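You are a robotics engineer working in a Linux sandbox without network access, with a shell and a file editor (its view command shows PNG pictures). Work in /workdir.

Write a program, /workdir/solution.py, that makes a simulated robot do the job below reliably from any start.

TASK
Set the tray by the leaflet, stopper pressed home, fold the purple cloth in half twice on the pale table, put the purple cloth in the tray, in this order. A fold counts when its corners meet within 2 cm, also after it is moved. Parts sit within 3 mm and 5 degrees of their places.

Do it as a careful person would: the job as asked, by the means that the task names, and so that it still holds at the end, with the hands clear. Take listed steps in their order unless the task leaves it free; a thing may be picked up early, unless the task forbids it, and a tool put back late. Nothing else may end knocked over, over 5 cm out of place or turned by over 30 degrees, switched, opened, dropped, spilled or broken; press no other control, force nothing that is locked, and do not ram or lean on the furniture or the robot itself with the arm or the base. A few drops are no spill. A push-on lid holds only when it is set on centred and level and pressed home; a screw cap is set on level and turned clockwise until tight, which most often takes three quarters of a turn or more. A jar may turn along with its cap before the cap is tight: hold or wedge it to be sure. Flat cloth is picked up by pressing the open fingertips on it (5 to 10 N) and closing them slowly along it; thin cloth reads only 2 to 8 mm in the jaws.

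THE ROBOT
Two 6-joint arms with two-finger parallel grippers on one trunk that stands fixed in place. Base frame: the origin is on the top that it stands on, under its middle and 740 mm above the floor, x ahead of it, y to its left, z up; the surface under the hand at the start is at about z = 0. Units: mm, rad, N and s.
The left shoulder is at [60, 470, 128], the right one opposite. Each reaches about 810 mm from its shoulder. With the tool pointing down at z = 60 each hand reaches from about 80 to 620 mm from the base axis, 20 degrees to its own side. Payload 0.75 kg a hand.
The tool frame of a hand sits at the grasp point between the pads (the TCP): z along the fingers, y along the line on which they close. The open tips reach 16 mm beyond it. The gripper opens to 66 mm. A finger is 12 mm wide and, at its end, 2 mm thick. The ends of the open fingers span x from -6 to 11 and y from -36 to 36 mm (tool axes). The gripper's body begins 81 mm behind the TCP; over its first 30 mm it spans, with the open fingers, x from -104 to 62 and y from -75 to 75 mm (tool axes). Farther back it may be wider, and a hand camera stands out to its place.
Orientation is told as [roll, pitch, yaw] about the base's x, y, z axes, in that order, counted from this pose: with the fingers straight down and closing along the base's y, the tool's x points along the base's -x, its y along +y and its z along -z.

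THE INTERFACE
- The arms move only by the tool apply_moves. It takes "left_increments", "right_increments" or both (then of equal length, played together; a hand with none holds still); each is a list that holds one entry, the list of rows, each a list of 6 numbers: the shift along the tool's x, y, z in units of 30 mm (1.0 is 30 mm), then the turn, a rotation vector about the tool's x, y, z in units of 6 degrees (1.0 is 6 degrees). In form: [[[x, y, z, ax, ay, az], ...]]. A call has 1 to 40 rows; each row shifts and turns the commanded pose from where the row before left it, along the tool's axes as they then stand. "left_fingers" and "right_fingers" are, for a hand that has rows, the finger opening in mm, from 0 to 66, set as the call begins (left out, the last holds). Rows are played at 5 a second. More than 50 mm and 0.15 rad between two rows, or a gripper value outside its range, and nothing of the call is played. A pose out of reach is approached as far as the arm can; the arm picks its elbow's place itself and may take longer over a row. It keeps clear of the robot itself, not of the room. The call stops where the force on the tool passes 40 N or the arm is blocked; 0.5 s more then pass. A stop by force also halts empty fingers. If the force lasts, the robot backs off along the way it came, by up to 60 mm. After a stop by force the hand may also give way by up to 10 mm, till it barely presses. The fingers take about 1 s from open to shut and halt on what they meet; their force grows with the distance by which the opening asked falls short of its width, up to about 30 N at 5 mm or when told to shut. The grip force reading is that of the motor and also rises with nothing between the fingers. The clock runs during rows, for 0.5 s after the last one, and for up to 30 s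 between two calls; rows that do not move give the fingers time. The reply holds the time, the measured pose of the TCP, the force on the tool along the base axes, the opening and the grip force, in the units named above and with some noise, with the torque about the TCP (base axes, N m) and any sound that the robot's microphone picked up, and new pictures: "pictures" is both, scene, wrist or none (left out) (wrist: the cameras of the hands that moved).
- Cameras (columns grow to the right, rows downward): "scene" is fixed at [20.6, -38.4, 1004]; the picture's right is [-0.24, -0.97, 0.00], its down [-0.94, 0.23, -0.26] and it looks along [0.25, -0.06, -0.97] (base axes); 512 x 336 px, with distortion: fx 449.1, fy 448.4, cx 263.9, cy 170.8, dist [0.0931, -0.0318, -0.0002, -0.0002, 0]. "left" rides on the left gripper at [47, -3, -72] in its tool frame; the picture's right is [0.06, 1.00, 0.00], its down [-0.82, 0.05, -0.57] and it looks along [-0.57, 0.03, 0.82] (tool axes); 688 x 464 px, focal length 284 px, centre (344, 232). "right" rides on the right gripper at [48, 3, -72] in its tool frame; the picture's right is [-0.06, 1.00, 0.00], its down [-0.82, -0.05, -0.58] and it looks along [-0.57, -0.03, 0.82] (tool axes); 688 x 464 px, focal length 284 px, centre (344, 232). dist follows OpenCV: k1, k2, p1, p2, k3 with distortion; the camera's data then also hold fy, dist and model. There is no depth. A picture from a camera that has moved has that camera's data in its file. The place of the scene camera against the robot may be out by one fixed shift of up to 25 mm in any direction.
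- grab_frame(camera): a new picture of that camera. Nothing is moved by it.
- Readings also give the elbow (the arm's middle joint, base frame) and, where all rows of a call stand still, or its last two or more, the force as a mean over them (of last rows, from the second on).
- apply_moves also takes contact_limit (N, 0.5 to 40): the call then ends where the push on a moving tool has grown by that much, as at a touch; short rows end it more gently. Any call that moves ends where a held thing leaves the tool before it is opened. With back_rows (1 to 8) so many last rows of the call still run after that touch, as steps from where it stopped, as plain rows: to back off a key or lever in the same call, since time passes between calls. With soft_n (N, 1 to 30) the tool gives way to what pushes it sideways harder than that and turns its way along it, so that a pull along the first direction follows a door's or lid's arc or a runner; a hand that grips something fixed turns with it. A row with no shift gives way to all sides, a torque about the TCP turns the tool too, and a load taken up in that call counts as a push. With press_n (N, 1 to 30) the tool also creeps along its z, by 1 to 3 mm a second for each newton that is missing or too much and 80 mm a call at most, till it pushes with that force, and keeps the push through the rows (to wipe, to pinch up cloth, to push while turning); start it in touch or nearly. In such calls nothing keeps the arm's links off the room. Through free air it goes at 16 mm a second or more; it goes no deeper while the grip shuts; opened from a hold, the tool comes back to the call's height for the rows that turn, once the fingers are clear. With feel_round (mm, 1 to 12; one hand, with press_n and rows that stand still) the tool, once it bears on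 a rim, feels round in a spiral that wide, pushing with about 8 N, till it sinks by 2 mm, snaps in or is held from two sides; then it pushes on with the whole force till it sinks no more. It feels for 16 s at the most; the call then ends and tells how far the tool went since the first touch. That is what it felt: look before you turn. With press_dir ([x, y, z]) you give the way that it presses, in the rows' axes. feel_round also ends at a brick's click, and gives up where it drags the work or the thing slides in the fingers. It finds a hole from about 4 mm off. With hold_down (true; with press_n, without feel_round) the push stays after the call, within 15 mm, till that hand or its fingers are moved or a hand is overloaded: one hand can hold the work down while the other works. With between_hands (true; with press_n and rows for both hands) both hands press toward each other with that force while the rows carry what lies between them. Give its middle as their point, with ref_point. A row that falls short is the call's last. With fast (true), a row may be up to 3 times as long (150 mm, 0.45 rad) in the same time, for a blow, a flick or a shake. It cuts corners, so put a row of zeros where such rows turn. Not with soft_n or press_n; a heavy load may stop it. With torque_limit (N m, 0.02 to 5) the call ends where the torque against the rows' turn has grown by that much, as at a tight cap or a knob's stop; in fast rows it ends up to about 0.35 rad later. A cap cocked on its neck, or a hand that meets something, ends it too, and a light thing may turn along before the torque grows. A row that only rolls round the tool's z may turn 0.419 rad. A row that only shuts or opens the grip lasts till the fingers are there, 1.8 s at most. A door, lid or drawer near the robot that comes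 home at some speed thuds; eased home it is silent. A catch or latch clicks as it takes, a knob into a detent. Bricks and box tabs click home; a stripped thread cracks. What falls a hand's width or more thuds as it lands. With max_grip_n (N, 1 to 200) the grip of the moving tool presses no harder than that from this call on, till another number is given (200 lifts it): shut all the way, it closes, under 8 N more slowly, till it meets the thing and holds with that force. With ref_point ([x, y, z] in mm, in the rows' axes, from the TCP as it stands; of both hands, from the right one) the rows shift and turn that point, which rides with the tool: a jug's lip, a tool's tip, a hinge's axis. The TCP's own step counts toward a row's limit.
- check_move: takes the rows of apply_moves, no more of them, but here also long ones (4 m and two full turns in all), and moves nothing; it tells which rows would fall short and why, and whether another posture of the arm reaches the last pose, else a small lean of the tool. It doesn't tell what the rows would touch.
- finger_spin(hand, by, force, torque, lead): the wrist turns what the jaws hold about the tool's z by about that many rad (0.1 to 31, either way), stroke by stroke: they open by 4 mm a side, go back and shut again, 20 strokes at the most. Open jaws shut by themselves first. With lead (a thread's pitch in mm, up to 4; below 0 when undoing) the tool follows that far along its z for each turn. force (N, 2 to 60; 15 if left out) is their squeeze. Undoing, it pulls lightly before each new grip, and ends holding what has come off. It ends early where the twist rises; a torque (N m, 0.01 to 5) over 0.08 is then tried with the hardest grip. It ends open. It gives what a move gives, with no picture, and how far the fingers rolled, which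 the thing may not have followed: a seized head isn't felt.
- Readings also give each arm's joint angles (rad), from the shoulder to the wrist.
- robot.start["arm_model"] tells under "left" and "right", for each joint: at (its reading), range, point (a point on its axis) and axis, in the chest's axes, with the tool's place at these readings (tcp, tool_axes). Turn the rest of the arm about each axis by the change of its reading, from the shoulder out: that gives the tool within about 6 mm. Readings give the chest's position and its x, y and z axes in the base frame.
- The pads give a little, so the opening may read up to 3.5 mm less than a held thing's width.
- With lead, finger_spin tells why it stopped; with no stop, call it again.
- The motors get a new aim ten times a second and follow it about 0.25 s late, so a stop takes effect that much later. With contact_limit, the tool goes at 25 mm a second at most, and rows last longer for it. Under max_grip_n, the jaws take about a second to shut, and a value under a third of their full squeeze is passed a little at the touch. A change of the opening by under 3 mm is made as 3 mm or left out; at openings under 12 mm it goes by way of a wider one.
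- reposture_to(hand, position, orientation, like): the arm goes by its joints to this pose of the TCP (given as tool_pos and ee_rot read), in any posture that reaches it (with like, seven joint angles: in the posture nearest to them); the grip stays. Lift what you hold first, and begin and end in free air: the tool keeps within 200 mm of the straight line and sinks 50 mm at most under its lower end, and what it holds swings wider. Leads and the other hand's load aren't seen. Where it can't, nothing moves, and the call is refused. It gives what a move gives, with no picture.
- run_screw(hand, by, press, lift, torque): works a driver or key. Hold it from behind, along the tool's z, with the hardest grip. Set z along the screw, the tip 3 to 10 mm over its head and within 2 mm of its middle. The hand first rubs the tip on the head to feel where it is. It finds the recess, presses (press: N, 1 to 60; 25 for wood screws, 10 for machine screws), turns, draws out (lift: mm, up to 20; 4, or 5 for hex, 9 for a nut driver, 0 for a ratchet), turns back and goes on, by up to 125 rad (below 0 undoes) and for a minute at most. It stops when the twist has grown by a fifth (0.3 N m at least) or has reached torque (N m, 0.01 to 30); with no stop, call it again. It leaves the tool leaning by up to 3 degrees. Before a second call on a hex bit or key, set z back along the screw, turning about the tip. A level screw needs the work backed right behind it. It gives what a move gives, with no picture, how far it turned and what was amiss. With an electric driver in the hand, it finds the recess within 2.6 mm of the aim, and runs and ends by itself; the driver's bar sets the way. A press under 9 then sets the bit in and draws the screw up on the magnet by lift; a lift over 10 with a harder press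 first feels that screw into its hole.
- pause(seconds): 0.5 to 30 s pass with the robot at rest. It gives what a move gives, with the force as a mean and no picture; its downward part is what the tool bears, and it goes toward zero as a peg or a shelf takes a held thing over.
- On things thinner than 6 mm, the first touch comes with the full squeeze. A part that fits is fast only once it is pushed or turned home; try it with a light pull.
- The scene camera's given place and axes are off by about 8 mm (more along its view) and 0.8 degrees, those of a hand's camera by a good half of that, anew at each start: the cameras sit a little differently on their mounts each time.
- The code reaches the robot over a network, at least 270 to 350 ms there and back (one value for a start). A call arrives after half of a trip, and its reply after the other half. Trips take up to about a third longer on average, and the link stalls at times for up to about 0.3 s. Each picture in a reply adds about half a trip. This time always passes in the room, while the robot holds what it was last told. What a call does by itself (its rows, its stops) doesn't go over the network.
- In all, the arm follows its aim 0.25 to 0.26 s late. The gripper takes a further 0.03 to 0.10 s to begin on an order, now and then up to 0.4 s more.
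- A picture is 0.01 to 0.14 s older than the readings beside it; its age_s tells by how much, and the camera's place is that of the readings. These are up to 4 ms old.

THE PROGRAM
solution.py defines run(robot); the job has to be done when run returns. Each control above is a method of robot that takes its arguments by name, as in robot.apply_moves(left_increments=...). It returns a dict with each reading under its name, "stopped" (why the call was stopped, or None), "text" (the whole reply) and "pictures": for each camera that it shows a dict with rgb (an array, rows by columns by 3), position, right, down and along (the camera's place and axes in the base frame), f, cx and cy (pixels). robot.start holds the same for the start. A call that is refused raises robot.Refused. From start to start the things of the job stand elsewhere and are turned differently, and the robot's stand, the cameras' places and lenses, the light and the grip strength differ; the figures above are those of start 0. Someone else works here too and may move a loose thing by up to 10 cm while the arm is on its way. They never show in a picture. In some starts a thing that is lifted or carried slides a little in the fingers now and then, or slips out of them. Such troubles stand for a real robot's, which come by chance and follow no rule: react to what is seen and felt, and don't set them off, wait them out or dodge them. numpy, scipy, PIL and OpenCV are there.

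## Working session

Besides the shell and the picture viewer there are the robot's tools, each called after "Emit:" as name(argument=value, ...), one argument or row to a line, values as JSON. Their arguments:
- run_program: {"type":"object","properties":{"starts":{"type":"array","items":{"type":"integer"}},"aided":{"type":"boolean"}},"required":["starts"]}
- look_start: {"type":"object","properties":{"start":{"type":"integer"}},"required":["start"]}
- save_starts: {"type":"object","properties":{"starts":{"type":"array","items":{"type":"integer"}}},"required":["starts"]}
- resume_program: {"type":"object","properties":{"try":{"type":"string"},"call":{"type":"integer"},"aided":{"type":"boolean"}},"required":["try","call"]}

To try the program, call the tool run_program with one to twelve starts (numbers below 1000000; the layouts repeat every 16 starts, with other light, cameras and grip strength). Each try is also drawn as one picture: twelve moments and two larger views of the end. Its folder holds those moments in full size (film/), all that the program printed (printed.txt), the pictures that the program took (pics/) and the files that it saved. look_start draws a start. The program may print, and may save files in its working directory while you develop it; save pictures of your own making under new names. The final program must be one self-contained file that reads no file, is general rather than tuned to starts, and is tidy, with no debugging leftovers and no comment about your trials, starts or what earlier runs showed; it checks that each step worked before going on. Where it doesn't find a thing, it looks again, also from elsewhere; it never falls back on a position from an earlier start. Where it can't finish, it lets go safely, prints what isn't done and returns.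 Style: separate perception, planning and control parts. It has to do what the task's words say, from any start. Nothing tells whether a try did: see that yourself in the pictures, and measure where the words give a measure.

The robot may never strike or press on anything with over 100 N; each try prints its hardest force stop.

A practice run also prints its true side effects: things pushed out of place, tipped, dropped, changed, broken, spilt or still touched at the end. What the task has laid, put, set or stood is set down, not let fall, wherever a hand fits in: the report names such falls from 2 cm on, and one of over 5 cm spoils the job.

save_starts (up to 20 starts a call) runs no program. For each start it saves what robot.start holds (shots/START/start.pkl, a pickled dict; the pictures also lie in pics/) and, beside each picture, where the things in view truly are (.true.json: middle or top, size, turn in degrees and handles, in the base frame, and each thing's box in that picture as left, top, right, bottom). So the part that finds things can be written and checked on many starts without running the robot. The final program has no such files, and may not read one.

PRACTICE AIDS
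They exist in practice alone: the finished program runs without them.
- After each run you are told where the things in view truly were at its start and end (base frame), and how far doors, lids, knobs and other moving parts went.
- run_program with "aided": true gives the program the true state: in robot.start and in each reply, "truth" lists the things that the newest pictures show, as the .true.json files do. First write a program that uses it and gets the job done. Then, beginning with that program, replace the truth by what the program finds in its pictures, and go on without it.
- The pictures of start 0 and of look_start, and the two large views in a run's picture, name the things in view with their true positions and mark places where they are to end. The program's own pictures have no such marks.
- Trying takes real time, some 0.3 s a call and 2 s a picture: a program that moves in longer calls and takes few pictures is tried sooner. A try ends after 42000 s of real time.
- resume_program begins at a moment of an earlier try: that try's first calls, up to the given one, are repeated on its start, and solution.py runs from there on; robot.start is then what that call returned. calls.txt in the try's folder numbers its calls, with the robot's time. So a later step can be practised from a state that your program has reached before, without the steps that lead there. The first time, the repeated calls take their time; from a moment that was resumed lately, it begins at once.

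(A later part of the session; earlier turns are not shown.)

View /workdir/v/a.png

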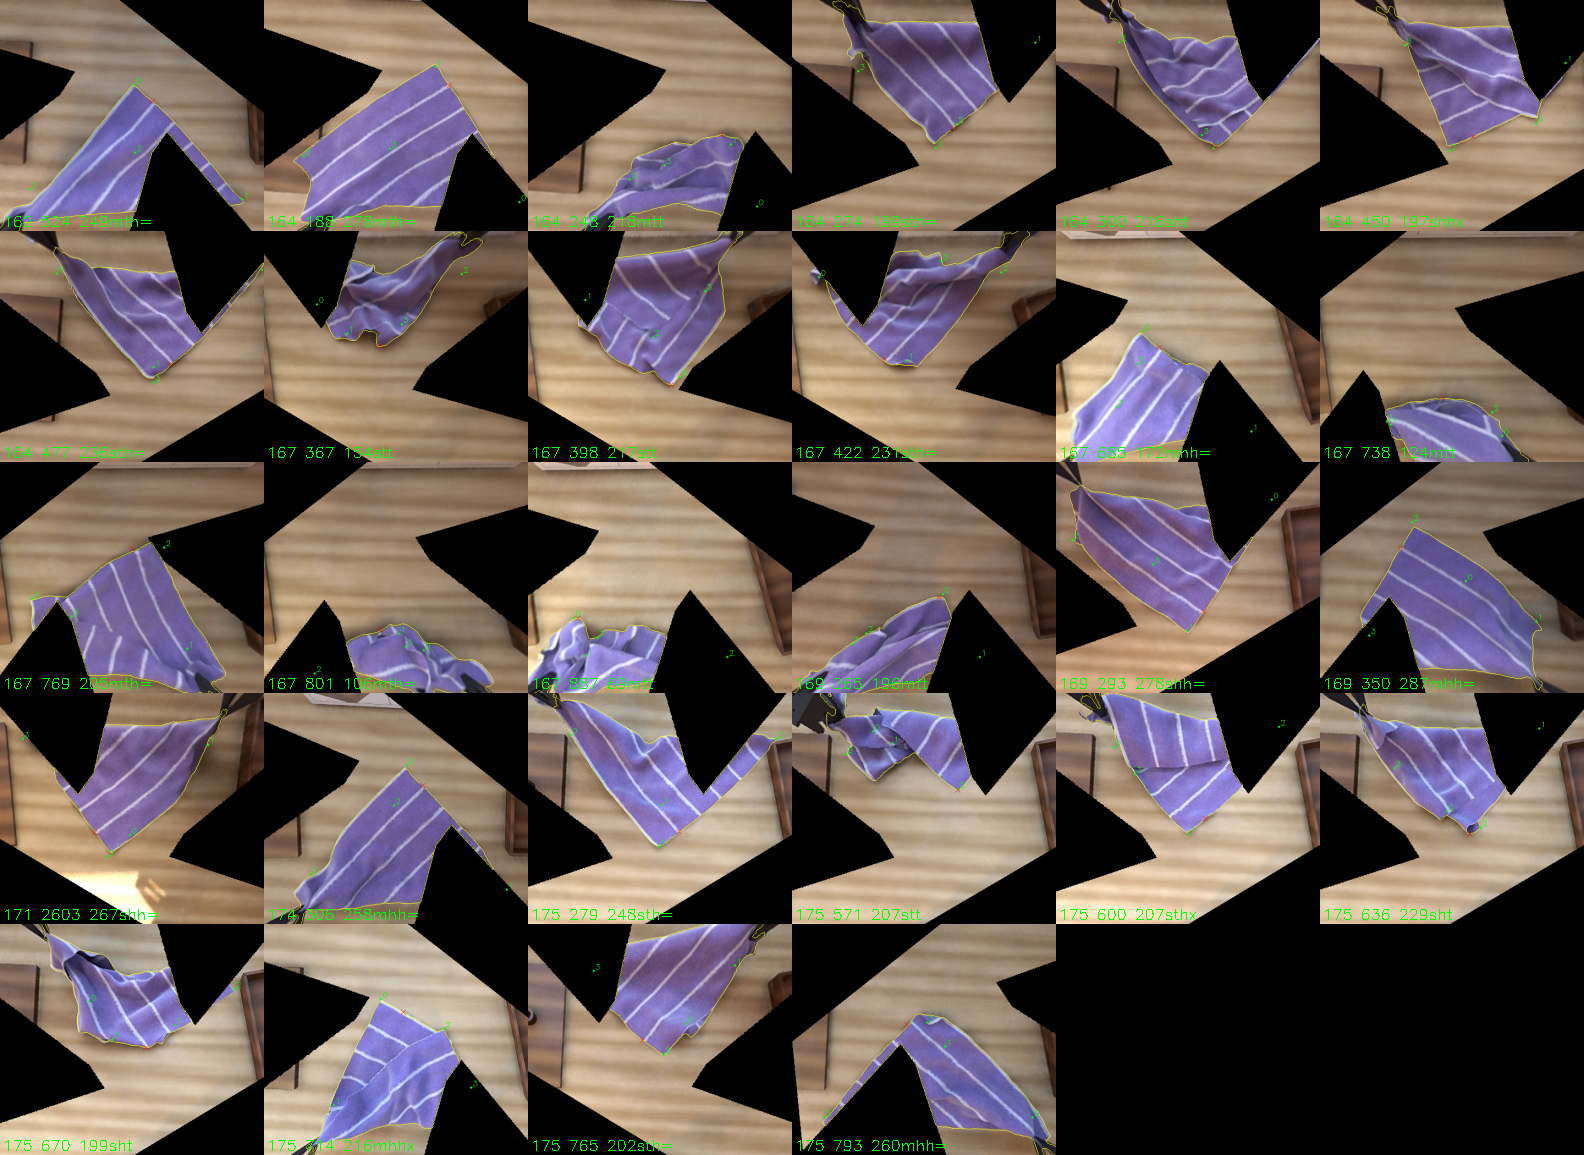

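```bash
cd /workdir && wc -l src/* && cat src/75_cloth_work.py
```

```text
   178 src/10_geometry.py
   299 src/20_calibration.py
   392 src/25_parts_seeing.py
   260 src/30_cloth_seeing.py
   275 src/40_planning.py
   296 src/45_cloth_planning.py
   243 src/60_control.py
   140 src/65_crew.py
   350 src/70_tray_work.py
   602 src/75_cloth_work.py
    74 src/85_dev.py
    18 src/86_common.py
    39 src/90_main.py
  3166 total
# =============================================================================
# Control: the cloth
# =============================================================================

PATIENCE = 6000.0   # the time after which the cloth is not spread anew


class Rumpled(Setback):
    """The cloth has to be spread anew. Its argument is the view that shows this."""


@dataclass
class Hold:
    """A hand's pinch on the cloth."""
    axes: np.ndarray    # of the hand when it pinched
    body: float         # heading from the pinch into the cloth at that time
    span: float         # the opening for letting go

    def axes_for(self, body, lean=0.0):
        """The hand's axes at which the cloth leaves the pinch toward a heading, leaning back from it."""
        return tilting(body, -lean) @ turn((body - self.body) * UP) @ self.axes


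class ClothWork:
    """Spreads the cloth, folds it twice and lays it in the tray."""

    def __init__(self, crew):
        self.crew, self.rig, self.arms, self.room = crew, crew.rig, crew.arms, crew.room
        self.holds = {}
        self.misses = 0     # tries in a row that have not got hold of the heap
        self.laid = 1       # whether the cloth has last been laid ahead (1) or back (-1)

    @property
    def centre(self):
        return work_centre(self.room)

    @property
    def leniency(self):
        """How much untidiness is put up with. It grows as the time runs out."""
        return float(ramp(self.rig.reply["clock"], 0, PATIENCE))

    # ---- looking -------------------------------------------------------------

    def overview(self):
        """The cloth from above, from four places over the work area."""
        views, (x, y) = [], self.centre
        self.rise(HANDS)
        for ahead in (-70, 60):
            self.rig.move({hand: Pose(np.array([x + ahead, y + 150 * side, 245]),
                                      hand_axes(-side * np.pi / 2, 0.08)) for hand, side in SIDE.items()},
                          fingers=dict.fromkeys(HANDS, FULL_OPEN), rest=2, pictures="wrist")
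            views += [self.rig.picture(hand) for hand in HANDS]
        [keep(v, "over") for v in views]; show_top(TopView(views), "Tover"); say("overview", cl())  #D
        return TopView(views)

    def wide_view(self):
        """The cloth wherever it lies."""
        self.crew.park(*HANDS)
        return TopView(self.crew.look_round(SURVEY))

    def close_view(self, hand, xy, yaw, height=120):
        """The cloth round a place, from one hand."""
        pose = leaning(self.room, self.arms[hand], at(xy - 25 * along(yaw), height), hand_axes(yaw))
        return TopView([self.crew.look(hand, pose, opening=FULL_OPEN)], self.room.level(xy) + 1.5)

    def tray_view(self):
        """The cloth in the tray, looking along each of its four edges from straight above."""
        box, views = self.room.compartment, []
        for quarter, aside in ((0, 70), (0, -70), (1, 80), (1, -80)):
            yaw = wrap(box.yaw, np.pi / 2) + quarter * np.pi / 2
            xy = box.centre - 30 * along(yaw) + aside * along(yaw + np.pi / 2)
            stand = leaning(self.room, self.arms["right"], at(xy, 170), hand_axes(yaw))
            views.append(self.crew.look("right", stand, opening=FULL_OPEN))
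        return TopView(views, TRAY_FLOOR + 2.5, True)

    # ---- handling ------------------------------------------------------------

    def rise(self, hands, level=110):
        low = {hand: raised(self.arms[hand], self.arms[hand].pose, level) for hand in hands
               if self.arms[hand].pose.p[2] < level - 10}
        if low:
            self.rig.move(low)

    def touch_down(self, poses, span):
        """Presses open finger tips on the cloth. Returns the poses that are then commanded."""
        def lifted(heights):
            return {hand: pose.shifted(heights[hand] * UP) for hand, pose in poses.items()}

        self.rig.move({hand: route(self.room, self.arms[hand], pose, hand_points(span))
                       for hand, pose in lifted(dict.fromkeys(poses, 60)).items()},
                      fingers=dict.fromkeys(poses, span))
        self.rig.move(lifted(dict.fromkeys(poses, 25)))
        self.rig.settle(lifted(dict.fromkeys(poses, 25)), 1.0, 2)
        depths = dict.fromkeys(poses, -1.5)
        for _ in range(5):
            pressed = lifted(depths)
            self.rig.move(pressed, step=10, touching=True)
            lags = {hand: self.arms[hand].pose.p[2] - pressed[hand].p[2] for hand in poses}
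            light = [hand for hand in poses
                     if lags[hand] < 2 or lags[hand] < 5.5 and self.arms[hand].force[2] < 6]
            if not light:
                break
            for hand in light:
                depths[hand] -= np.clip(3.2 - lags[hand], 1.5, 5.0)
        return pressed

    def lift_off(self, poses):
        """Lifts shut fingers just clear of the table. Returns the hands that hold cloth."""
        for _ in range(3):
            if not self.rig.move({hand: pose.shifted(10 * UP) for hand, pose in poses.items()}, step=8,
                                 rest=4, fingers=dict.fromkeys(poses, 0), touching=True):
                break
        for hand in poses:
            self.arms[hand].rebase(None, None)
        return [hand for hand in poses if self.arms[hand].opening > 1.0]

    def pinch(self, poses, span):
        """Pinches the cloth up with one hand or both. Returns the hands that hold it."""
        self.touch_down(poses, span)
        t0 = DEV["clock"]; down = [(self.arms[h].tips - poses[h].apply(TIPS), self.arms[h].force[2]) for h in poses]  #D
        self.rig.fingers(dict.fromkeys(poses, 0), rows=2)
        first = [self.arms[h].opening for h in poses]  #D
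        holding = self.lift_off(poses)
        say("pinch", list(poses), span, down, DEV["clock"] - t0, first, [self.arms[h].opening for h in poses])  #D
        return holding

    def make_way(self, holder, xy):
        """Leans a hand that holds the cloth back from a place at which the other hand is to work."""
        arm = self.arms[holder]
        lean = 1.3 * crowding(dist(arm.tips[:2], xy))
        if lean and holder in self.holds:
            axes = tilting(heading(arm.tips[:2] - xy), lean) @ hand_axes(arm.pose.yaw)
            self.rig.move({holder: leaning(self.room, arm, arm.tips, axes)})

    def take(self, hand, grip):
        """Looks closely and pinches the cloth; a tip is pinched across the line that halves it."""
        arm, body, prefer = self.arms[hand], grip.body, None if grip.at_tip else grip.body
        self.make_way(OTHER[hand], grip.spot)
        for span in (40, 44, 50, 56):
            yaw = pinch_pose(self.room, arm, grip.spot, body, prefer)[1]
            top = self.close_view(hand, grip.xy + 25 * grip.at_tip * along(body), yaw)
            if grip.at_tip:
                grip = Grip(top.tip(-along(body), grip.xy), body)
            spot = top.pinch_spot(grip.spot, body, span, 5 if grip.at_tip else 7)
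            xy = grip.xy; show_top(top, "aim", [spot], box=(max(0, int(xy[0]) - 90), max(0, int(xy[0]) - 90) + 180, int(xy[1]) - 90, int(xy[1]) + 90))  #D
            if finger_room(self.room, spot, body, span) < 10:
                break
            pose, prefer = pinch_pose(self.room, arm, spot, body, yaw)
            self.make_way(OTHER[hand], spot)
            if self.pinch({hand: pose}, span):
                self.holds[hand] = Hold(hand_axes(prefer), body, span)
                return
        raise Setback("the cloth cannot be pinched up")

    def carry(self, paths, bodies, step=20, rest=1, tilts=None, lean=0.0):
        """Moves the pinches through points; the cloth is to leave them toward the given headings."""
        poses = {}
        for hand, points in paths.items():
            axes = [self.holds[hand].axes_for(body, lean) for body in np.broadcast_to(bodies[hand], len(points))]
            poses[hand] = [leaning(self.room, self.arms[hand], point, tilt @ upright)
                           for point, upright, tilt in zip(points, axes, tilts or itertools.repeat(np.eye(3)))]
        self.rig.move(poses, step=step, rest=rest)
        say("holding", [(h, self.arms[h].opening, self.arms[h].grip) for h in paths])  #D
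        if any(self.arms[hand].opening < 1.0 for hand in paths):
            raise Setback("the cloth has slipped out of the fingers")

    def drape(self, folds, width, way=1):
        """Lifts the crease that the hands hold `width` apart, lays the cloth down by it and lets go."""
        left, right = (self.arms[hand].tips[:2] for hand in HANDS)
        plan, self.laid = plan_drape(self.room, folds, way), way
        lifts, lays = plan.stations((left + right) / 2, heading(left - right))
        for stations, step, rest in ((lifts, 20, 5), (lays, 15, 1)):
            self.carry({hand: [station.tips(side, width) for station in stations]
                        for hand, side in SIDE.items()},
                       {hand: [station.across + np.pi * (side > 0) for station in stations]
                        for hand, side in SIDE.items()},
                       step, rest, [station.tilt for station in stations], 0.0 if folds else crowding(width))
            say("hung" if rest > 1 else "laid", folds, way, self.arms["left"].tips, cl()); rest > 1 and scene(self.rig, "hung")  #D
        if plan.tilt:
            self.release(HANDS, False)
        else:
            self.stroke_down(HANDS, plan.way)

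    def stroke_down(self, hands, way, length=30):
        """Lets go of a crease that has been laid, and strokes it flat toward a heading."""
        arms = {hand: self.arms[hand] for hand in hands}
        self.rig.fingers({hand: max(arm.opening + 9, 12) for hand, arm in arms.items()}, rows=2)
        self.rig.move({hand: leaning(self.room, arm, arm.tips + at(length * along(way), 6), arm.pose.R)
                       for hand, arm in arms.items()}, step=10, touching=True)
        self.draw_back(hands, dict.fromkeys(hands, 22))

    def draw_back(self, hands, fingers=None):
        for hand in hands:
            del self.holds[hand]
        self.rig.move({hand: raised(self.arms[hand], backed_off(self.arms[hand].pose, 70), 0)
                       for hand in hands}, step=20, fingers=fingers)

    def release(self, hands, press=True):
        """Lets go and draws back; with `press`, the tips open along the table."""
        if press:
            self.rig.move({hand: tips_at(at(self.arms[hand].tips, 0.0), self.arms[hand].pose.R)
                           for hand in hands}, step=8, touching=True)
        self.rig.fingers({hand: self.holds[hand].span for hand in hands}, rows=2)
        self.draw_back(hands)

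    def lay_aside(self):
        """After a setback: lowers what the hands still hold over the work area, and lets go."""
        (x, y), self.holds = self.centre, {}
        holding = [hand for hand, arm in self.arms.items() if arm.shut and 0.6 < arm.opening < 14]
        try:
            if len(holding) == 1 and self.arms[holding[0]].tips[2] > 40:
                hand, arm = holding[0], self.arms[holding[0]]
                self.crew.park(OTHER[hand])
                axes, end = hand_axes(arm.pose.yaw), (x, y + 70 * SIDE[hand])
                points = at(arm.tips, max(arm.tips[2], 300)), at(end, 300), at(end, 50)
                self.rig.move({hand: [leaning(self.room, arm, point, axes) for point in points]}, step=20)
        except Setback:
            pass
        self.crew.put_everything_down()

    def move_off(self, part):
        """Lifts the heap off a part, or just away if the part is unknown, and lowers it elsewhere."""
        room, heap = self.room, self.room.cloth
        if not len(heap.base):
            raise Setback("the cloth cannot be seen")
        near = heap.base.mean(0) if part is None else part.centre[:2]
        spots = heap.base[(heap.distance(at_level(heap.base, 28)) < 2)
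                          & (room.clearance(at_level(heap.base, 30)) > 28)]
        xy = min(spots if len(spots) else heap.base, key=lambda spot: dist(spot, near))
        hand = "left" if xy[1] > -10 else "right"
        self.crew.park(OTHER[hand])
        line = heading(near - xy)
        try:
            pose, yaw = pinch_pose(room, self.arms[hand], xy, line)
        except Setback:
            line = self.arms[hand].bearing(xy)
            pose, yaw = pinch_pose(room, self.arms[hand], xy, line)
        if not (self.pinch({hand: pose}, 40) or self.pinch({hand: pose}, 50)):
            raise Setback("the cloth cannot be pinched up")
        self.holds[hand] = Hold(hand_axes(yaw), line, 44)
        places, gaps = room.free_spots((250, 400), (-140, 80), cloth=False)
        gaps = np.minimum(gaps, np.linalg.norm(places - near, axis=1) - 30)
        place = places[np.argmax(np.minimum(gaps, 130) + 0.15 * places[:, 0])]
        self.carry({hand: [at(xy, 160), at(xy, 340), at(place, 370)]}, {hand: line}, 20, 3)
        self.carry({hand: [at(place, 200), at(place, 55)]}, {hand: line})
        self.release([hand], False)

    # ---- spreading -----------------------------------------------------------

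    def stretch_out(self, hand, hang=375):
        """Lays the cloth out in a line by one pinch. Returns a view, its far tip and its length."""
        side, (x, y), arm = SIDE[hand], self.centre, self.arms[hand]
        body = {hand: -side * np.pi / 2}
        start, end = np.array([x - 30, y - side * 110]), np.array([x - 30, y + side * (hang - 75)])
        self.crew.park(OTHER[hand])
        lift = 300 if self.room.tray.aside(arm.tips) < -10 and arm.tips[2] < 35 else 120
        self.carry({hand: [at(arm.tips, lift), at((x - 30, y), hang + 45)]}, body, 30, 4)
        self.carry({hand: laying_path(start, end, hang, 50)}, body, 25)
        stand = np.array([x - 30, y + side * min(10, hang - 290)])
        top = self.close_view(OTHER[hand], stand, side * np.pi / 2, 200)
        tip = top.far_tip(arm.tips[:2], body[hand])
        length = dist(tip, arm.tips[:2]) + 0.5 * arm.tips[2]
        show_top(top, "Tline", [tip]); say("line", hand, length, cl())  #D
        if side * tip[1] > 55 and length < min(hang - 60, 290):
            return self.stretch_out(hand, max(length + 30, 200))
        return top, tip, length

    def change_over(self, holder, grip):
        """One hand lets go, and the other takes the cloth if it can. Returns the hand that holds it then."""
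        taker = holder if grip_merit(self.room, self.arms[OTHER[holder]], grip) is None else OTHER[holder]
        self.release([holder], False)
        self.crew.park(OTHER[taker])
        self.take(taker, grip)
        return taker
< truncated lines 290-326 >
....take(hand, second)
        sure = reach > 245 and not first.at_tip
        self.drape(0, min(CLOTH - 26, np.inf if sure else dist(self.arms[hand].tips, self.arms[other].tips)))
        return None

    def spread(self, top):
        """Goes hand over hand until the cloth lies in a long line, and opens it out from there."""
        grips = first_grips(self.room, self.arms, top)
        if not grips:
            raise Setback("the cloth lies where the fingers cannot take it")
        hand, grip = grips[self.misses % len(grips)]
        self.misses += 1
        show_top(top, "Tfirst", [grip.xy]); say("SPREAD", self.misses, hand, grip.xy, grip.at_tip, len(grips), cl())  #D
        self.crew.park(OTHER[hand])
        self.take(hand, grip)
        enough = 305
        for _ in range(10):
            top, tip, length = self.stretch_out(hand)
            self.misses = 0
            if length < enough:
                hand, enough = self.change_over(hand, Grip(tip, top.inward(tip, 60))), max(enough - 35, 235)
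            else:
                hand, enough = self.open_out(hand, top, tip), 270
            if not hand:
                return
        raise Setback("no two corners of the cloth can be found")

    # ---- smoothing -----------------------------------------------------------

    def stroke_out(self, hand, corner, gap):
        """Opens a corner that is turned over: one finger pins the cloth, the other sweeps outward."""
        arm = self.arms[hand]
        (span, first), *steps = stroking_poses(self.room, arm, corner, gap).items()
        push = self.touch_down({hand: first}, span)[hand].p - first.p
        for opening, pose in steps:
            self.rig.move({hand: pose.shifted(push)}, fingers={hand: opening}, touching=True)
        self.rig.move({hand: backed_off(arm.pose, 30)}, step=15, touching=True)
        arm.rebase(None, None)
        say("stroked", cl())  #D

    def bend_back(self, hand, corner, tip):
        """Takes the curl out of a corner whose tip stands up."""
        arm = self.arms[hand]
        grip, *path = bending_poses(self.room, arm, corner, tip)
        self.crew.travel(hand, grip.shifted(30 * UP), opening=36)
        self.rig.settle({hand: grip.shifted(30 * UP)}, 1.0, 2)
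        self.rig.move({hand: grip}, step=10, touching=True)
        self.rig.fingers({hand: 0}, rows=2)
        self.rig.fingers({hand: 0}, rows=2)
        say("grabbed", arm.opening, arm.tips - grip.apply(TIPS)); keep(self.rig.look(hand), "ear")  #D
        if arm.opening > 0.5:
            self.rig.move({hand: path[:2]}, step=10, rest=2, touching=True)
            keep(self.rig.look(hand), "ear")  #D
            self.rig.move({hand: path[2:]}, step=10, touching=True)
        self.rig.fingers({hand: 12}, rows=2)
        self.rig.move({hand: backed_off(arm.pose, 60)}, step=15, touching=True)
        arm.rebase(None, None)
        say("bent", true_tip(corner))  #D

    def straighten(self, hand, corner, gap):
        """Flattens a corner that falls short by `gap`, provided that it is curled upward."""
        self.crew.park(OTHER[hand])
        if gap > 28:
            self.stroke_out(hand, corner, gap)
        if gap > 14:
            self.stroke_out(hand, corner, min(gap, 24))
        yaw = pinch_pose(self.room, self.arms[hand], corner.point, corner.bisector + np.pi / 2)[1]
        stands = [at(corner.point + inward * along(corner.bisector) + 20 * along(yaw), 45) for inward in (118, 52)]
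        tip = standing_tip([self.crew.look(hand, leaning(self.room, self.arms[hand], stand, hand_axes(yaw)),
                                           opening=FULL_OPEN) for stand in stands], corner)
        if tip is not None:
            self.bend_back(hand, corner, tip)

    def open_view(self):
        """An overview of the cloth lying open. It folds well only if the first fold runs along the stripes."""
        top = self.overview()
        if not (top.opened and top.is_striped_along(np.pi / 2, top.opened.centre, 150)
                and top.bluntness(self.laid) < 45):
            raise Rumpled(top)
        return top

    def straightened_view(self):
        """An overview of the open cloth, after its free corners have been flattened as far as they can be."""
        top = self.open_view()
        if top.bluntness(self.laid) < EAR:
            return top
        for hand, corner in top.free_corners(self.laid).items():
            if top.gap(corner.point) >= EAR:
                with suppress(Setback):
                    self.straighten(hand, corner, top.gap(corner.point))
        return self.open_view()

    def smooth(self):
        """Turns the open cloth over until its free hem and the one on its flap have both been seen clean.

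        A hem with a corner that is curled under is next laid the other way, which turns it up.
        """
        flap_is_clean = flap_is_curled = False
        for turns in range(14):
            if DEV["clock"] > DEV["until"] + 200: raise Unfinished("time")  #D
            top = self.straightened_view()
            curled = self.laid > 0 and top.bluntness(1) > EAR + 1 + turns / 3
            clean = self.laid > 0 and not curled and top.hems_are_straight(1)
            if clean and flap_is_clean and top.opened.size[0] > CLOTH - FLAP - 13:
                return top
            if turns > 3 and not (top.hems_are_straight(self.laid) or curled or self.laid < 0):
                raise Rumpled(top)
            if self.fold(top, top.opened, 0, -1 if flap_is_curled else 1):
                flap_is_clean, flap_is_curled = clean, curled
        raise Rumpled(self.overview())

    # ---- folding and stowing -------------------------------------------------

    def still_there(self, top, poses):
        """Brings the hands over their poses and looks whether the cloth lies as it did."""
        self.rig.move({hand: pose.shifted(60 * UP) for hand, pose in poses.items()}, pictures="wrist")
        [keep(self.rig.picture(hand), "hover") for hand in poses]  #D
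        return TopView([self.rig.picture(hand) for hand in poses]).agrees_with(top)

    def take_crease(self, poses, bodies):
        """Pinches a single layer with both hands."""
        holding = self.pinch(poses, 44)
        if len(holding) < 2:
            holding += self.pinch({hand: pose for hand, pose in poses.items() if hand not in holding}, 48)
        self.holds = {hand: Hold(hand_axes(poses[hand].yaw), bodies[hand], 44) for hand in holding}

    def take_ridge(self, poses, bodies):
        """Takes two layers with both hands.

        Only where the layers are joined does a pinch get both. Lifted there, they rise into a
        ridge. The other hand runs its fingers down this, to sharpen it, and clamps its foot.
        """
        first = closed_side(self.room)
        second = OTHER[first]
        if not (self.pinch({first: poses[first]}, 50) or self.pinch({first: poses[first]}, 50)):
            return
        self.holds[first] = Hold(poses[first].R, bodies[first], 14)
        ridge = sloping(poses, first)
        crest = ridge[first].apply(TIPS) - ridge[second].apply(TIPS)
        run = crest - NEAREST * unit(crest)
        self.rig.move({first: ridge[first], second: ridge[second].shifted(40 * UP)}, step=10)
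        for height, opening, share in ((5, 56, 1), (8, 30, 1), (11, 12, 1), (16, 12, 0), (18, 0, 0)):
            lifted = {first: ridge[first].shifted(1.12 * height * UP),
                      second: ridge[second].shifted(height * UP + share * run)}
            self.rig.move(lifted, step=10 if opening > 50 else 2, fingers={second: opening}, touching=True)
            keep(self.rig.look(second), "tent"); say("tent", self.arms[first].opening, self.arms[second].opening, cl())  #D
        self.rig.fingers({second: 0}, rows=2)
        if self.arms[second].opening > 1.0:
            self.holds[second] = Hold(poses[second].R, bodies[second], 14)
        keep(self.rig.look(first), "two")  #D

    def fold(self, top, sheet, folds, way=1):
        """Lays the cloth anew so that it has so many folds; with none, ahead (way 1) or back (-1).

        Returns False if it has been left lying, because it was moved or a pinch has failed.
        """
        ends = crease_ends(self.room, top, sheet, folds, self.laid)
        poses = crease_poses(self.room, self.arms, ends)
        for hand, pose in poses.items():
            self.crew.travel(hand, pose.shifted((0, SIDE[hand] * 110, 90)), opening=FULL_OPEN)
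        if self.still_there(top, poses):
            take = self.take_crease if folds < 2 else self.take_ridge
            take(poses, {hand: heading(ends[OTHER[hand]] - ends[hand]) for hand in HANDS})
        taken = len(self.holds) == 2
        if taken:
            self.drape(folds, dist(*ends.values()) - 2, way)
        elif self.holds:
            self.release(list(self.holds))
        self.rig.move({hand: raised(arm, arm.pose.shifted((0, SIDE[hand] * 100, 0)), 130)
                       for hand, arm in self.arms.items()})
        return taken

    def scoop(self, poses, outward):
        """Clamps all layers of a fold: the inner finger stays put and the outer one sweeps the edge up."""
        arm, lead, ((span, first), *steps, (_, last)) = self.arms["right"], 0.0, poses.items()
        push, out = self.touch_down({"right": first}, span)["right"].p - first.p, at(along(outward), 0)
        for opening, pose in steps:
            self.rig.move({"right": pose.shifted(push - lead * out)}, fingers={"right": opening}, touching=True)
            lead = np.clip(lead + 0.7 * (arm.tips - pose.apply(TIPS)) @ out, -4, 6)
            say("step", arm.opening, arm.tips - pose.apply(TIPS), arm.force)  #D
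        self.rig.move({"right": last.shifted(push - lead * out)}, fingers={"right": 0}, touching=True, rest=4)
        self.rig.fingers({"right": 0}, rows=2)
        self.lift_off({"right": arm.pose})
        keep(self.rig.look("right"), "scoop"); say("scooped", arm.opening, spread(), cl())  #D

    def stow(self, top, sheet, depth, roll):
        """Carries the packet by its last fold into the tray. Returns False if it is still on the table."""
        arm, outward = self.arms["right"], sheet.yaw
        edge = top.edge(sheet.centre, along(outward))
        pose, yaw = pinch_pose(self.room, arm, edge, outward + np.pi / 2, outward + np.pi / 2, roll)
        self.crew.park("left")
        self.crew.travel("right", pose.shifted(70 * UP), opening=FULL_OPEN)
        if not self.still_there(top, {"right": pose}):
            return False
        self.scoop(scoop_poses(pose.R, edge, outward, depth, roll), outward)
        self.holds["right"] = Hold(hand_axes(yaw), outward + np.pi, 14)
        if not 1.5 < arm.opening < 5.6:
            self.stroke_down(["right"], outward)
            return False
        path, ways = stowing_path(self.room, arm.tips[:2], outward)
        self.carry({"right": path}, {"right": ways + np.pi}, 14)
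        keep(self.rig.look("right"), "scoop"); say("over", spread(), cl())  #D
        self.stroke_down(["right"], ways[-1], 24)
        return True

    def is_stowed(self):
        """Whether the cloth lies within the compartment, with the outline of a good double fold."""
        top = self.tray_view()
        show_top(top, "Ttray", box=(40, 560, -520, 230)); say("tray", cl())  #D
        return bool(top.folded(2, 0.2 + self.leniency)) and self.room.compartment.aside(top.outline).max() < 3

    def corner_height(self, top, corner):
        """Looks across the cloth, from low down, at how high a corner stands."""
        hand, outward = closed_side(self.room), corner.bisector + np.pi
        stand = leaning(self.room, self.arms[hand], at(corner.point - 200 * along(outward), 32), hand_axes(outward))
        self.crew.park(OTHER[hand])
        say("stand", np.degrees(angle_between(stand.R[:, 2], -UP)))  #D
        return height_by_shadow(self.crew.look(hand, stand, opening=FULL_OPEN), top, corner)

    def press_flat(self, top, corner, highest):
        """Presses a corner that stands up, unless it is beyond `highest`. Returns whether it then lies low."""
        hand, height = OTHER[closed_side(self.room)], self.corner_height(top, corner)
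        say("HEIGHT", height, highest, cl())  #D
        for inset, low in ((34, 7), (42, 10)):
            if low < height < highest:
                pose = pressing_pose(self.room, self.arms[hand], corner, inset)
                self.crew.park(OTHER[hand])
                self.touch_down({hand: pose}, 36)
                self.rig.move({hand: pose.shifted(30 * UP)}, step=10, touching=True)
                self.arms[hand].rebase(None, None)
                height = self.corner_height(top, corner)
                say("HEIGHT", height, "pressed", cl())  #D
        return height < min(highest, 10 + 8 * self.leniency)

    def folded_view(self, folds):
        """An overview of the cloth, which must have the outline of so many folds, and that outline."""
        top = self.overview()
        sheet = top.folded(folds, 1.1 + self.leniency / 2)
        if not sheet:
            raise Rumpled(top)
        return top, sheet

    def first_fold(self):
        for _ in range(3):
            top = self.smooth()
            if self.fold(top, top.opened, 1):
                return

    def second_fold(self):
        """The far corner ends underneath, where it would turn over unseen if it were sharply bent."""
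        for _ in range(4):
            top, sheet = self.folded_view(1)
            far, near = open_corners(self.room, sheet)
            if not (self.press_flat(top, far, 5.5 + 18 * self.leniency) and self.press_flat(top, near, np.inf)):
                raise Rumpled(top)
            if self.fold(top, sheet, 2):
                return

    def put_in_tray(self, before_stowing):
        for depth, roll in SCOOPS:
            top, sheet = self.folded_view(2)
            before_stowing()
            if self.stow(top, sheet, depth, roll):
                if self.is_stowed():
                    return
                raise Setback("the cloth does not lie well in the tray")
        raise Rumpled(self.overview())

    def do(self, before_stowing):
        """Starts afresh from spreading until the folded cloth is seen in the tray."""
        top = None
        while self.leniency < 1:
            if DEV["clock"] > DEV["until"]: break  #D
            self.room.cloth = None
            try:
                if not top:
                    self.lay_aside()
                self.spread(top or self.wide_view())
                self.first_fold()
                self.second_fold()
                self.put_in_tray(before_stowing)
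                say("DONE", spread())  #D
                if DEV["clock"] < DEV["again"]: top = None; continue  #D
                return
            except Rumpled as rumpled:
                top = rumpled.args[0]
            except Setback:
                say("SETBACK", sys.exc_info()[1])  #D
                top = None
        raise Unfinished("the cloth is not folded twice and in the tray")
```

```bash
cd /workdir && cat src/65_crew.py src/90_main.py src/85_dev.py make.py
```

```text
# =============================================================================
# Control: looking round and travelling
# =============================================================================

# Survey poses of the left hand: x, y, z, yaw, lean and its heading. The right hand mirrors them.
SURVEY = [(340, 170, 190, -0.3, 0.45, -0.4), (240, 150, 250, -0.7, 0.25, -0.7),
          (170, 190, 240, 0.1, 0.0, 0.0), (300, 265, 240, -0.3, 0.3, -0.2),
          (290, 350, 230, -1.5, 0.0, 0.0), (400, 330, 190, -1.0, 0.3, -1.4),
          (340, 290, 240, 0.5, 0.15, -2.2), (330, 370, 220, 1.4, 0.0, 0.0),
          (320, 170, 160, 0.4, 0.45, -0.1)]
SECOND_SURVEY = [(330, 160, 175, -0.9, 0.4, -0.2), (280, 180, 200, 0.5, 0.35, -0.2),
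                 (210, 150, 220, -1.3, 0.15, -1.0), (290, 230, 220, -0.9, 0.3, -0.6),
                 (380, 340, 200, -0.2, 0.1, -0.8), (360, 240, 180, -0.6, 0.4, -0.5)]
NEAR_SURVEY = [(170, 175, 160, -1.57, 0.0, 0.0), (230, 215, 170, -2.1, 0.0, 0.0)]


class Crew:
    """Both arms together with what they know of the room."""

    def __init__(self, robot):
        self.rig = Rig(robot)
        self.arms = self.rig.arms
        self.room = None

    def look_round(self, poses):
        views = []
        for x, y, z, yaw, lean, toward in poses:
            self.rig.move({hand: Pose(np.array([x, side * y - 30.0, z]),
                                      hand_axes(side * yaw, lean, side * toward))
                           for hand, side in SIDE.items()},
                          fingers=dict.fromkeys(HANDS, FULL_OPEN), pictures="wrist")
            views += [self.rig.picture(hand) for hand in HANDS]
            [keep(v, "survey") for v in views[-2:]]  #D
        return views

    def calibrate(self):
        """Finds the true poses of hands and cameras, and the leaflet. Returns the views taken."""
        views = []
        for poses in (SURVEY, SECOND_SURVEY):
            views += self.look_round(poses)
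            fit = Calibration(views, {hand: arm.chain for hand, arm in self.arms.items()},
                              {hand: arm.nominal_mount for hand, arm in self.arms.items()})
            good = fit.solve()
            leaflet = None if fit.points is None else Leaflet.through(fit.points)
            say("cal", good, leaflet, len(fit.points), fit.doubt[:, 3:5].max(0) * 1000)  #D
            if good and leaflet:
                break
        if not leaflet:
            raise Unfinished("the leaflet cannot be seen")
        for hand, arm in self.arms.items():
            arm.offsets, arm.mount = fit.result(hand)
            arm.cast = colour_cast([view for view in views if view.hand == hand])
        save_cal(self.rig, "cal.pkl")  #D
        self.room = Room(leaflet)
        return [self.arms[view.hand].corrected(view) for view in views]

    def map_room(self, views):
        """Notes the tray, the board and the two heaps of cloth."""
        room = self.room
        room.tray, rings = find_tray(views)
        room.parts.update(rings)
        room.board = find_board(views)
        room.shirt = Heap(views, [shirt_pixels(view) for view in views], (40, 640, 180, 760), 125, 9)
        self.map_cloth(views)

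    def map_cloth(self, views):
        self.room.cloth = Heap(views, [cloth_pixels(view)[0] for view in views], TABLE_AREA, 80, 2)

    def survey(self, thorough=False):
        """Looks at the whole table again."""
        self.park(*HANDS)
        views = self.look_round(SURVEY + (SECOND_SURVEY + NEAR_SURVEY) * thorough)
        self.map_room(views)
        return views

    def travel(self, hand, goal, held=None, opening=None, but=(), **options):
        """Takes a hand to a pose by a clear route."""
        arm = self.arms[hand]
        points = hand_points(max(arm.opening, opening or 0))
        if held:
            points, but = np.concatenate([points, held.surface()]), [held.shape, *but]
        self.rig.move({hand: route(self.room, arm, goal, points, but)}, step=35 if held else 45,
                      fingers=None if opening is None else {hand: opening}, **options)

    def step_aside(self, hand):
        """Slides a hand that stands close to the other one toward its own side."""
        arm = self.arms[hand]
        if cdist(*(each.pose.apply(HAND_BODY) for each in self.arms.values())).min() < 50:
            goal = raised(arm, arm.pose.shifted((0, SIDE[hand] * 70, 0)), 90)
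            if arm.margin(goal) > 0.02 and self.room.clearance(goal.apply(hand_points(arm.opening))).min() > 10:
                self.rig.move({hand: goal}, step=20, parting=True)

    def park(self, *hands):
        """Takes hands out of the way, each to its own side."""
        for hand in hands:
            self.step_aside(hand)
            goal = Pose(np.array([310.0, SIDE[hand] * 430, 215]), hand_axes(-0.3 * SIDE[hand]))
            if dist(self.arms[hand].pose.p, goal.p) > 20:
                self.travel(hand, goal)

    def look(self, hand, pose, **options):
        self.travel(hand, pose, pictures="wrist", rest=2, **options)
        keep(self.rig.picture(hand), "look")  #D
        return self.rig.picture(hand)

    def inspect(self, hand, pose, **options):
        """Pictures of the spot at a pose's finger tips: from both sides, then from behind it."""
        arm, points = self.arms[hand], hand_points(FULL_OPEN)
        stands = [Pose(pose.apply((-20, aside, -75)), pose.R) for aside in (45, -45)]
        stands = [stand for stand in stands if arm.margin(stand) > 0.05
                  and self.room.clearance(stand.apply(points)).min() > 8]
        return [self.look(hand, stand, **options) for stand in stands + [backed_off(pose, 60)]]

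    def press_down(self, hand, pose, lag, deepest=9.0):
        """Lowers a hand to a pose and on until it trails by `lag`. Returns its height over the pose."""
        arm, depth = self.arms[hand], lag + 0.5
        while True:
            stop = self.rig.move({hand: pose.shifted(-depth * UP)}, step=4, touching=True)
            height = arm.pose.p[2] - pose.p[2]
            if stop or height + depth > lag or depth >= deepest:
                return height
            depth = min(lag + 1.5 - height, deepest)

    def put_everything_down(self):
        """Lowers whatever the hands hold until it bears, lets go and draws back."""
        holding = [hand for hand, arm in self.arms.items() if arm.shut and arm.opening > 0.6]
        for hand in holding:
            arm = self.arms[hand]
            while arm.tips[2] > 6:
                goal = raised(arm, arm.pose.shifted(-min(arm.tips[2] - 3, 12) * UP), 0)
                if arm.margin(goal) < 0.02 or self.rig.move({hand: goal}, step=6, touching=True):
                    break
                if arm.pose.p[2] - goal.p[2] > 4:
                    break
            self.rig.fingers({hand: min(arm.opening + 25, FULL_OPEN)})
        for hand, arm in self.arms.items():
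            if arm.tips[2] < 100:
                self.rig.move({hand: raised(arm, backed_off(arm.pose, 25), 110)}, step=15)


# =============================================================================
# The job
# =============================================================================

def do_job(crew, left_to_do):
    views = crew.calibrate()
    crew.map_room(views)
    tray, cloth = TrayWork(crew, views), ClothWork(crew)

    def check_tray():
        if not tray.confirm():
            tray.look_again()
            tray.set_tray(cloth.move_off)
            crew.room.cloth = None

    tray.set_tray(cloth.move_off)
    check_tray()
    left_to_do.pop(0)
    say("TRAY SET", cloth.centre); pickle.dump(room_state(crew), open("room.pkl", "wb"))  #D
    cloth.do(check_tray)
    check_tray()
    left_to_do.pop(0)


def run(robot):
    robot = Spy(robot)  #D
    crew = Crew(robot)
    left_to_do = ["setting the tray", "folding the cloth and putting it in the tray"]
    try:
        do_job(crew, left_to_do)
    except (Unfinished, robot.Refused) as problem:
        print(f"Not done: {' and '.join(left_to_do)} ({problem}).")
    try:
        crew.put_everything_down()
        if crew.room and crew.room.shirt:
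            crew.park(*HANDS)
    except (Unfinished, robot.Refused) as problem:
        print(f"The hands could not be parked ({problem}).")
    say("END", left_to_do, spread(), cl())  #D
import pickle, os, time, sys
DEV = dict(until=2100, again=0, n=0, views=[], log=[])
def keep(view, tag=""):
    DEV["n"] += 1
    name = f"d{DEV['n']:03d}_{tag}_{view.hand}"
    cv2.imwrite(name + ".png", view.rgb[:, :, ::-1])
    d = {k: getattr(view, k) for k in ("hand", "f", "centre", "q", "opening", "cast")}; d["camera"] = (view.camera.p, view.camera.R); d["tool"] = (view.tool.p, view.tool.R)
    d["name"] = name; d["truth"] = DEV.get("truth"); d["clock"] = DEV.get("clock")
    DEV["views"].append(d)
    pickle.dump(DEV["views"], open("views.pkl", "wb"))
    return view
class Spy:
    def __init__(s, robot): s.r = robot; s.start = robot.start; s.Refused = robot.Refused; s.note(robot.start); s.n = 0
    def note(s, r):
        if r.get("truth"): DEV["truth"] = {**(DEV.get("truth") or {}), **{t["name"]: t for t in r["truth"]}}
        if "clock" in r: DEV["clock"] = r["clock"]
    def __getattr__(s, k):
        f = getattr(s.r, k)
        def g(*a, **kw):
            r = f(*a, **kw); s.note(r); DEV["log"].append((k, kw, {a_: b for a_, b in r.items() if a_ not in ("pictures", "text")})); s.n += 1; DEV["calls"] = s.n
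            if r.get("stopped") or "out of reach" in r["text"]: say("  [stop]", r.get("stopped"), [l for l in r["text"].split("\n") if "out of reach" in l])
            for l in r["text"].split("\n"):
                if "sound" in l or "heard" in l: say("  [snd]", l)
            return r
        return g
np.set_printoptions(precision=1, suppress=True, linewidth=200)
def fmt(x):
    if isinstance(x, (tuple, list)): return "(" + " ".join(map(fmt, x)) + ")"
    if isinstance(x, (float, np.floating)): return f"{x:.3g}"
    if isinstance(x, np.ndarray): return "[" + " ".join(f"{v:.1f}" if abs(v) < 30 else f"{v:.0f}" for v in x.ravel()) + "]"
    return str(x)
def say(*a):
    open("log.txt", "a").write(f"{DEV.get('calls')} t={DEV.get('clock') or 0:.0f} " + " ".join(map(fmt, a)) + "\n")
    if DEV.get("echo"): print(" ".join(map(fmt, a)))


def dump(): pickle.dump(DEV["log"], open("log.pkl", "wb"))
def save_cal(rig, name): pickle.dump({h: (a.offsets, a.mount.p, a.mount.R, a.nominal_mount.p, a.nominal_mount.R) for h, a in rig.arms.items()}, open(name, "wb"))
def load_cal(rig, name):
    for h, (o, p, R, p0, R0) in pickle.load(open(name, "rb")).items(): rig.arms[h].offsets, rig.arms[h].mount = o, Pose(p, R)
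def scene(rig, tag=""):
    DEV["n"] += 1
    cv2.imwrite(f"d{DEV['n']:03d}_{tag}_scene.png", rig.robot.grab_frame(camera="scene")["pictures"]["scene"]["rgb"][:, :, ::-1])
def corners(): return np.array(DEV["truth"]["purple cloth"]["own_corners"])
def spread():
    t = (DEV.get("truth") or {}).get("purple cloth")
    if not t: return ""
    c = corners(); d = sorted(dist(c[i], c[j]) for i in range(4) for j in range(i))
    return "TRUE pairs %.0f %.0f max %.0f" % (d[0], d[1], d[-1])
def cl():
    t = (DEV.get("truth") or {}).get("purple cloth")
    return t and "cloth " + " ".join("(%d %d %d)" % tuple(c) for c in t['own_corners']) + f" open {t['lies_open']} top {t['top_z']:.0f}"


def resumed(robot, cal):
    real = robot.start
    robot.start = pickle.load(open("/workdir/shots/0/start.pkl", "rb"))
    rig = Rig(robot); load_cal(rig, f"/workdir/runs/{cal}/cal.pkl")
    rig.reply = real if "left_tool_pos" in real else robot.pause(seconds=0.5)
    for a in rig.arms.values(): a.read(rig.reply); a.rebase(None, None); a.goal = a.pose
    return rig
NAMES = {"flask": "teal flask", "stopper": "cork stopper", "bowl": "dipping bowl"}
def show(p):
    if p is None: return "None"
    t = (DEV.get("truth") or {}).get(NAMES.get(p.shape.name))
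    return f"{p.shape.name} {fmt(p.centre)} tilt {np.degrees(p.tilt):.0f} sup {p.support:.2f}" + (f" | err {fmt(p.centre - t['centre'])} {t['tilt']}" if t else "")
def room_state(crew):
    r = crew.room
    return dict(leaflet=(r.leaflet.foot, r.leaflet.slant), tray=(r.tray.size, r.tray.centre, r.tray.yaw), board=(r.board.size, r.board.centre, r.board.yaw), shirt=r.shirt.tree.data, parts={s.name: (p.centre, p.axis, p.support) for s, p in r.parts.items()})
def resumed_crew(robot, run):
    crew = Crew.__new__(Crew); crew.rig = resumed(robot, run); crew.arms = crew.rig.arms; d = pickle.load(open(f"/workdir/runs/{run}/room.pkl", "rb"))
    shirt = Heap.__new__(Heap); shirt.tree = cKDTree(d["shirt"])
    crew.room = Room(Leaflet(*d["leaflet"]), Slab(*d["tray"]), Slab(*d["board"]), shirt, None, {s: Part(s, *d["parts"][s.name]) for s in [*SEATS, *RINGS]})
    return crew
"""usage: make.py light|final"""
import sys, glob, re, py_compile
final = sys.argv[1] == "final"
files = [f for f in sorted(glob.glob('/workdir/src/*.py')) if not (final and '/8' in f[12:])]
text = "".join(open(f).read().rstrip("\n") + "\n\n\n" for f in files)
out = []
for line in text.split("\n"):
    if line.rstrip().endswith("#D"):
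        if final: continue
        line = re.sub(r'keep\(self\.rig\.look\([^)]*\), "\w+"\)', 'pass', line)
        line = re.sub(r'; rest > 1 and scene\(.*\)', '', line)
    out.append(line)
text = re.sub(r"\n{4,}", "\n\n\n", "\n".join(out)).rstrip("\n") + "\n"
if not final: text += open('/workdir/dev/wrap.py').read()
open('/workdir/solution.py', 'w').write(text); py_compile.compile('/workdir/solution.py', doraise=True)
print(len(text.split("\n")), "lines")
```

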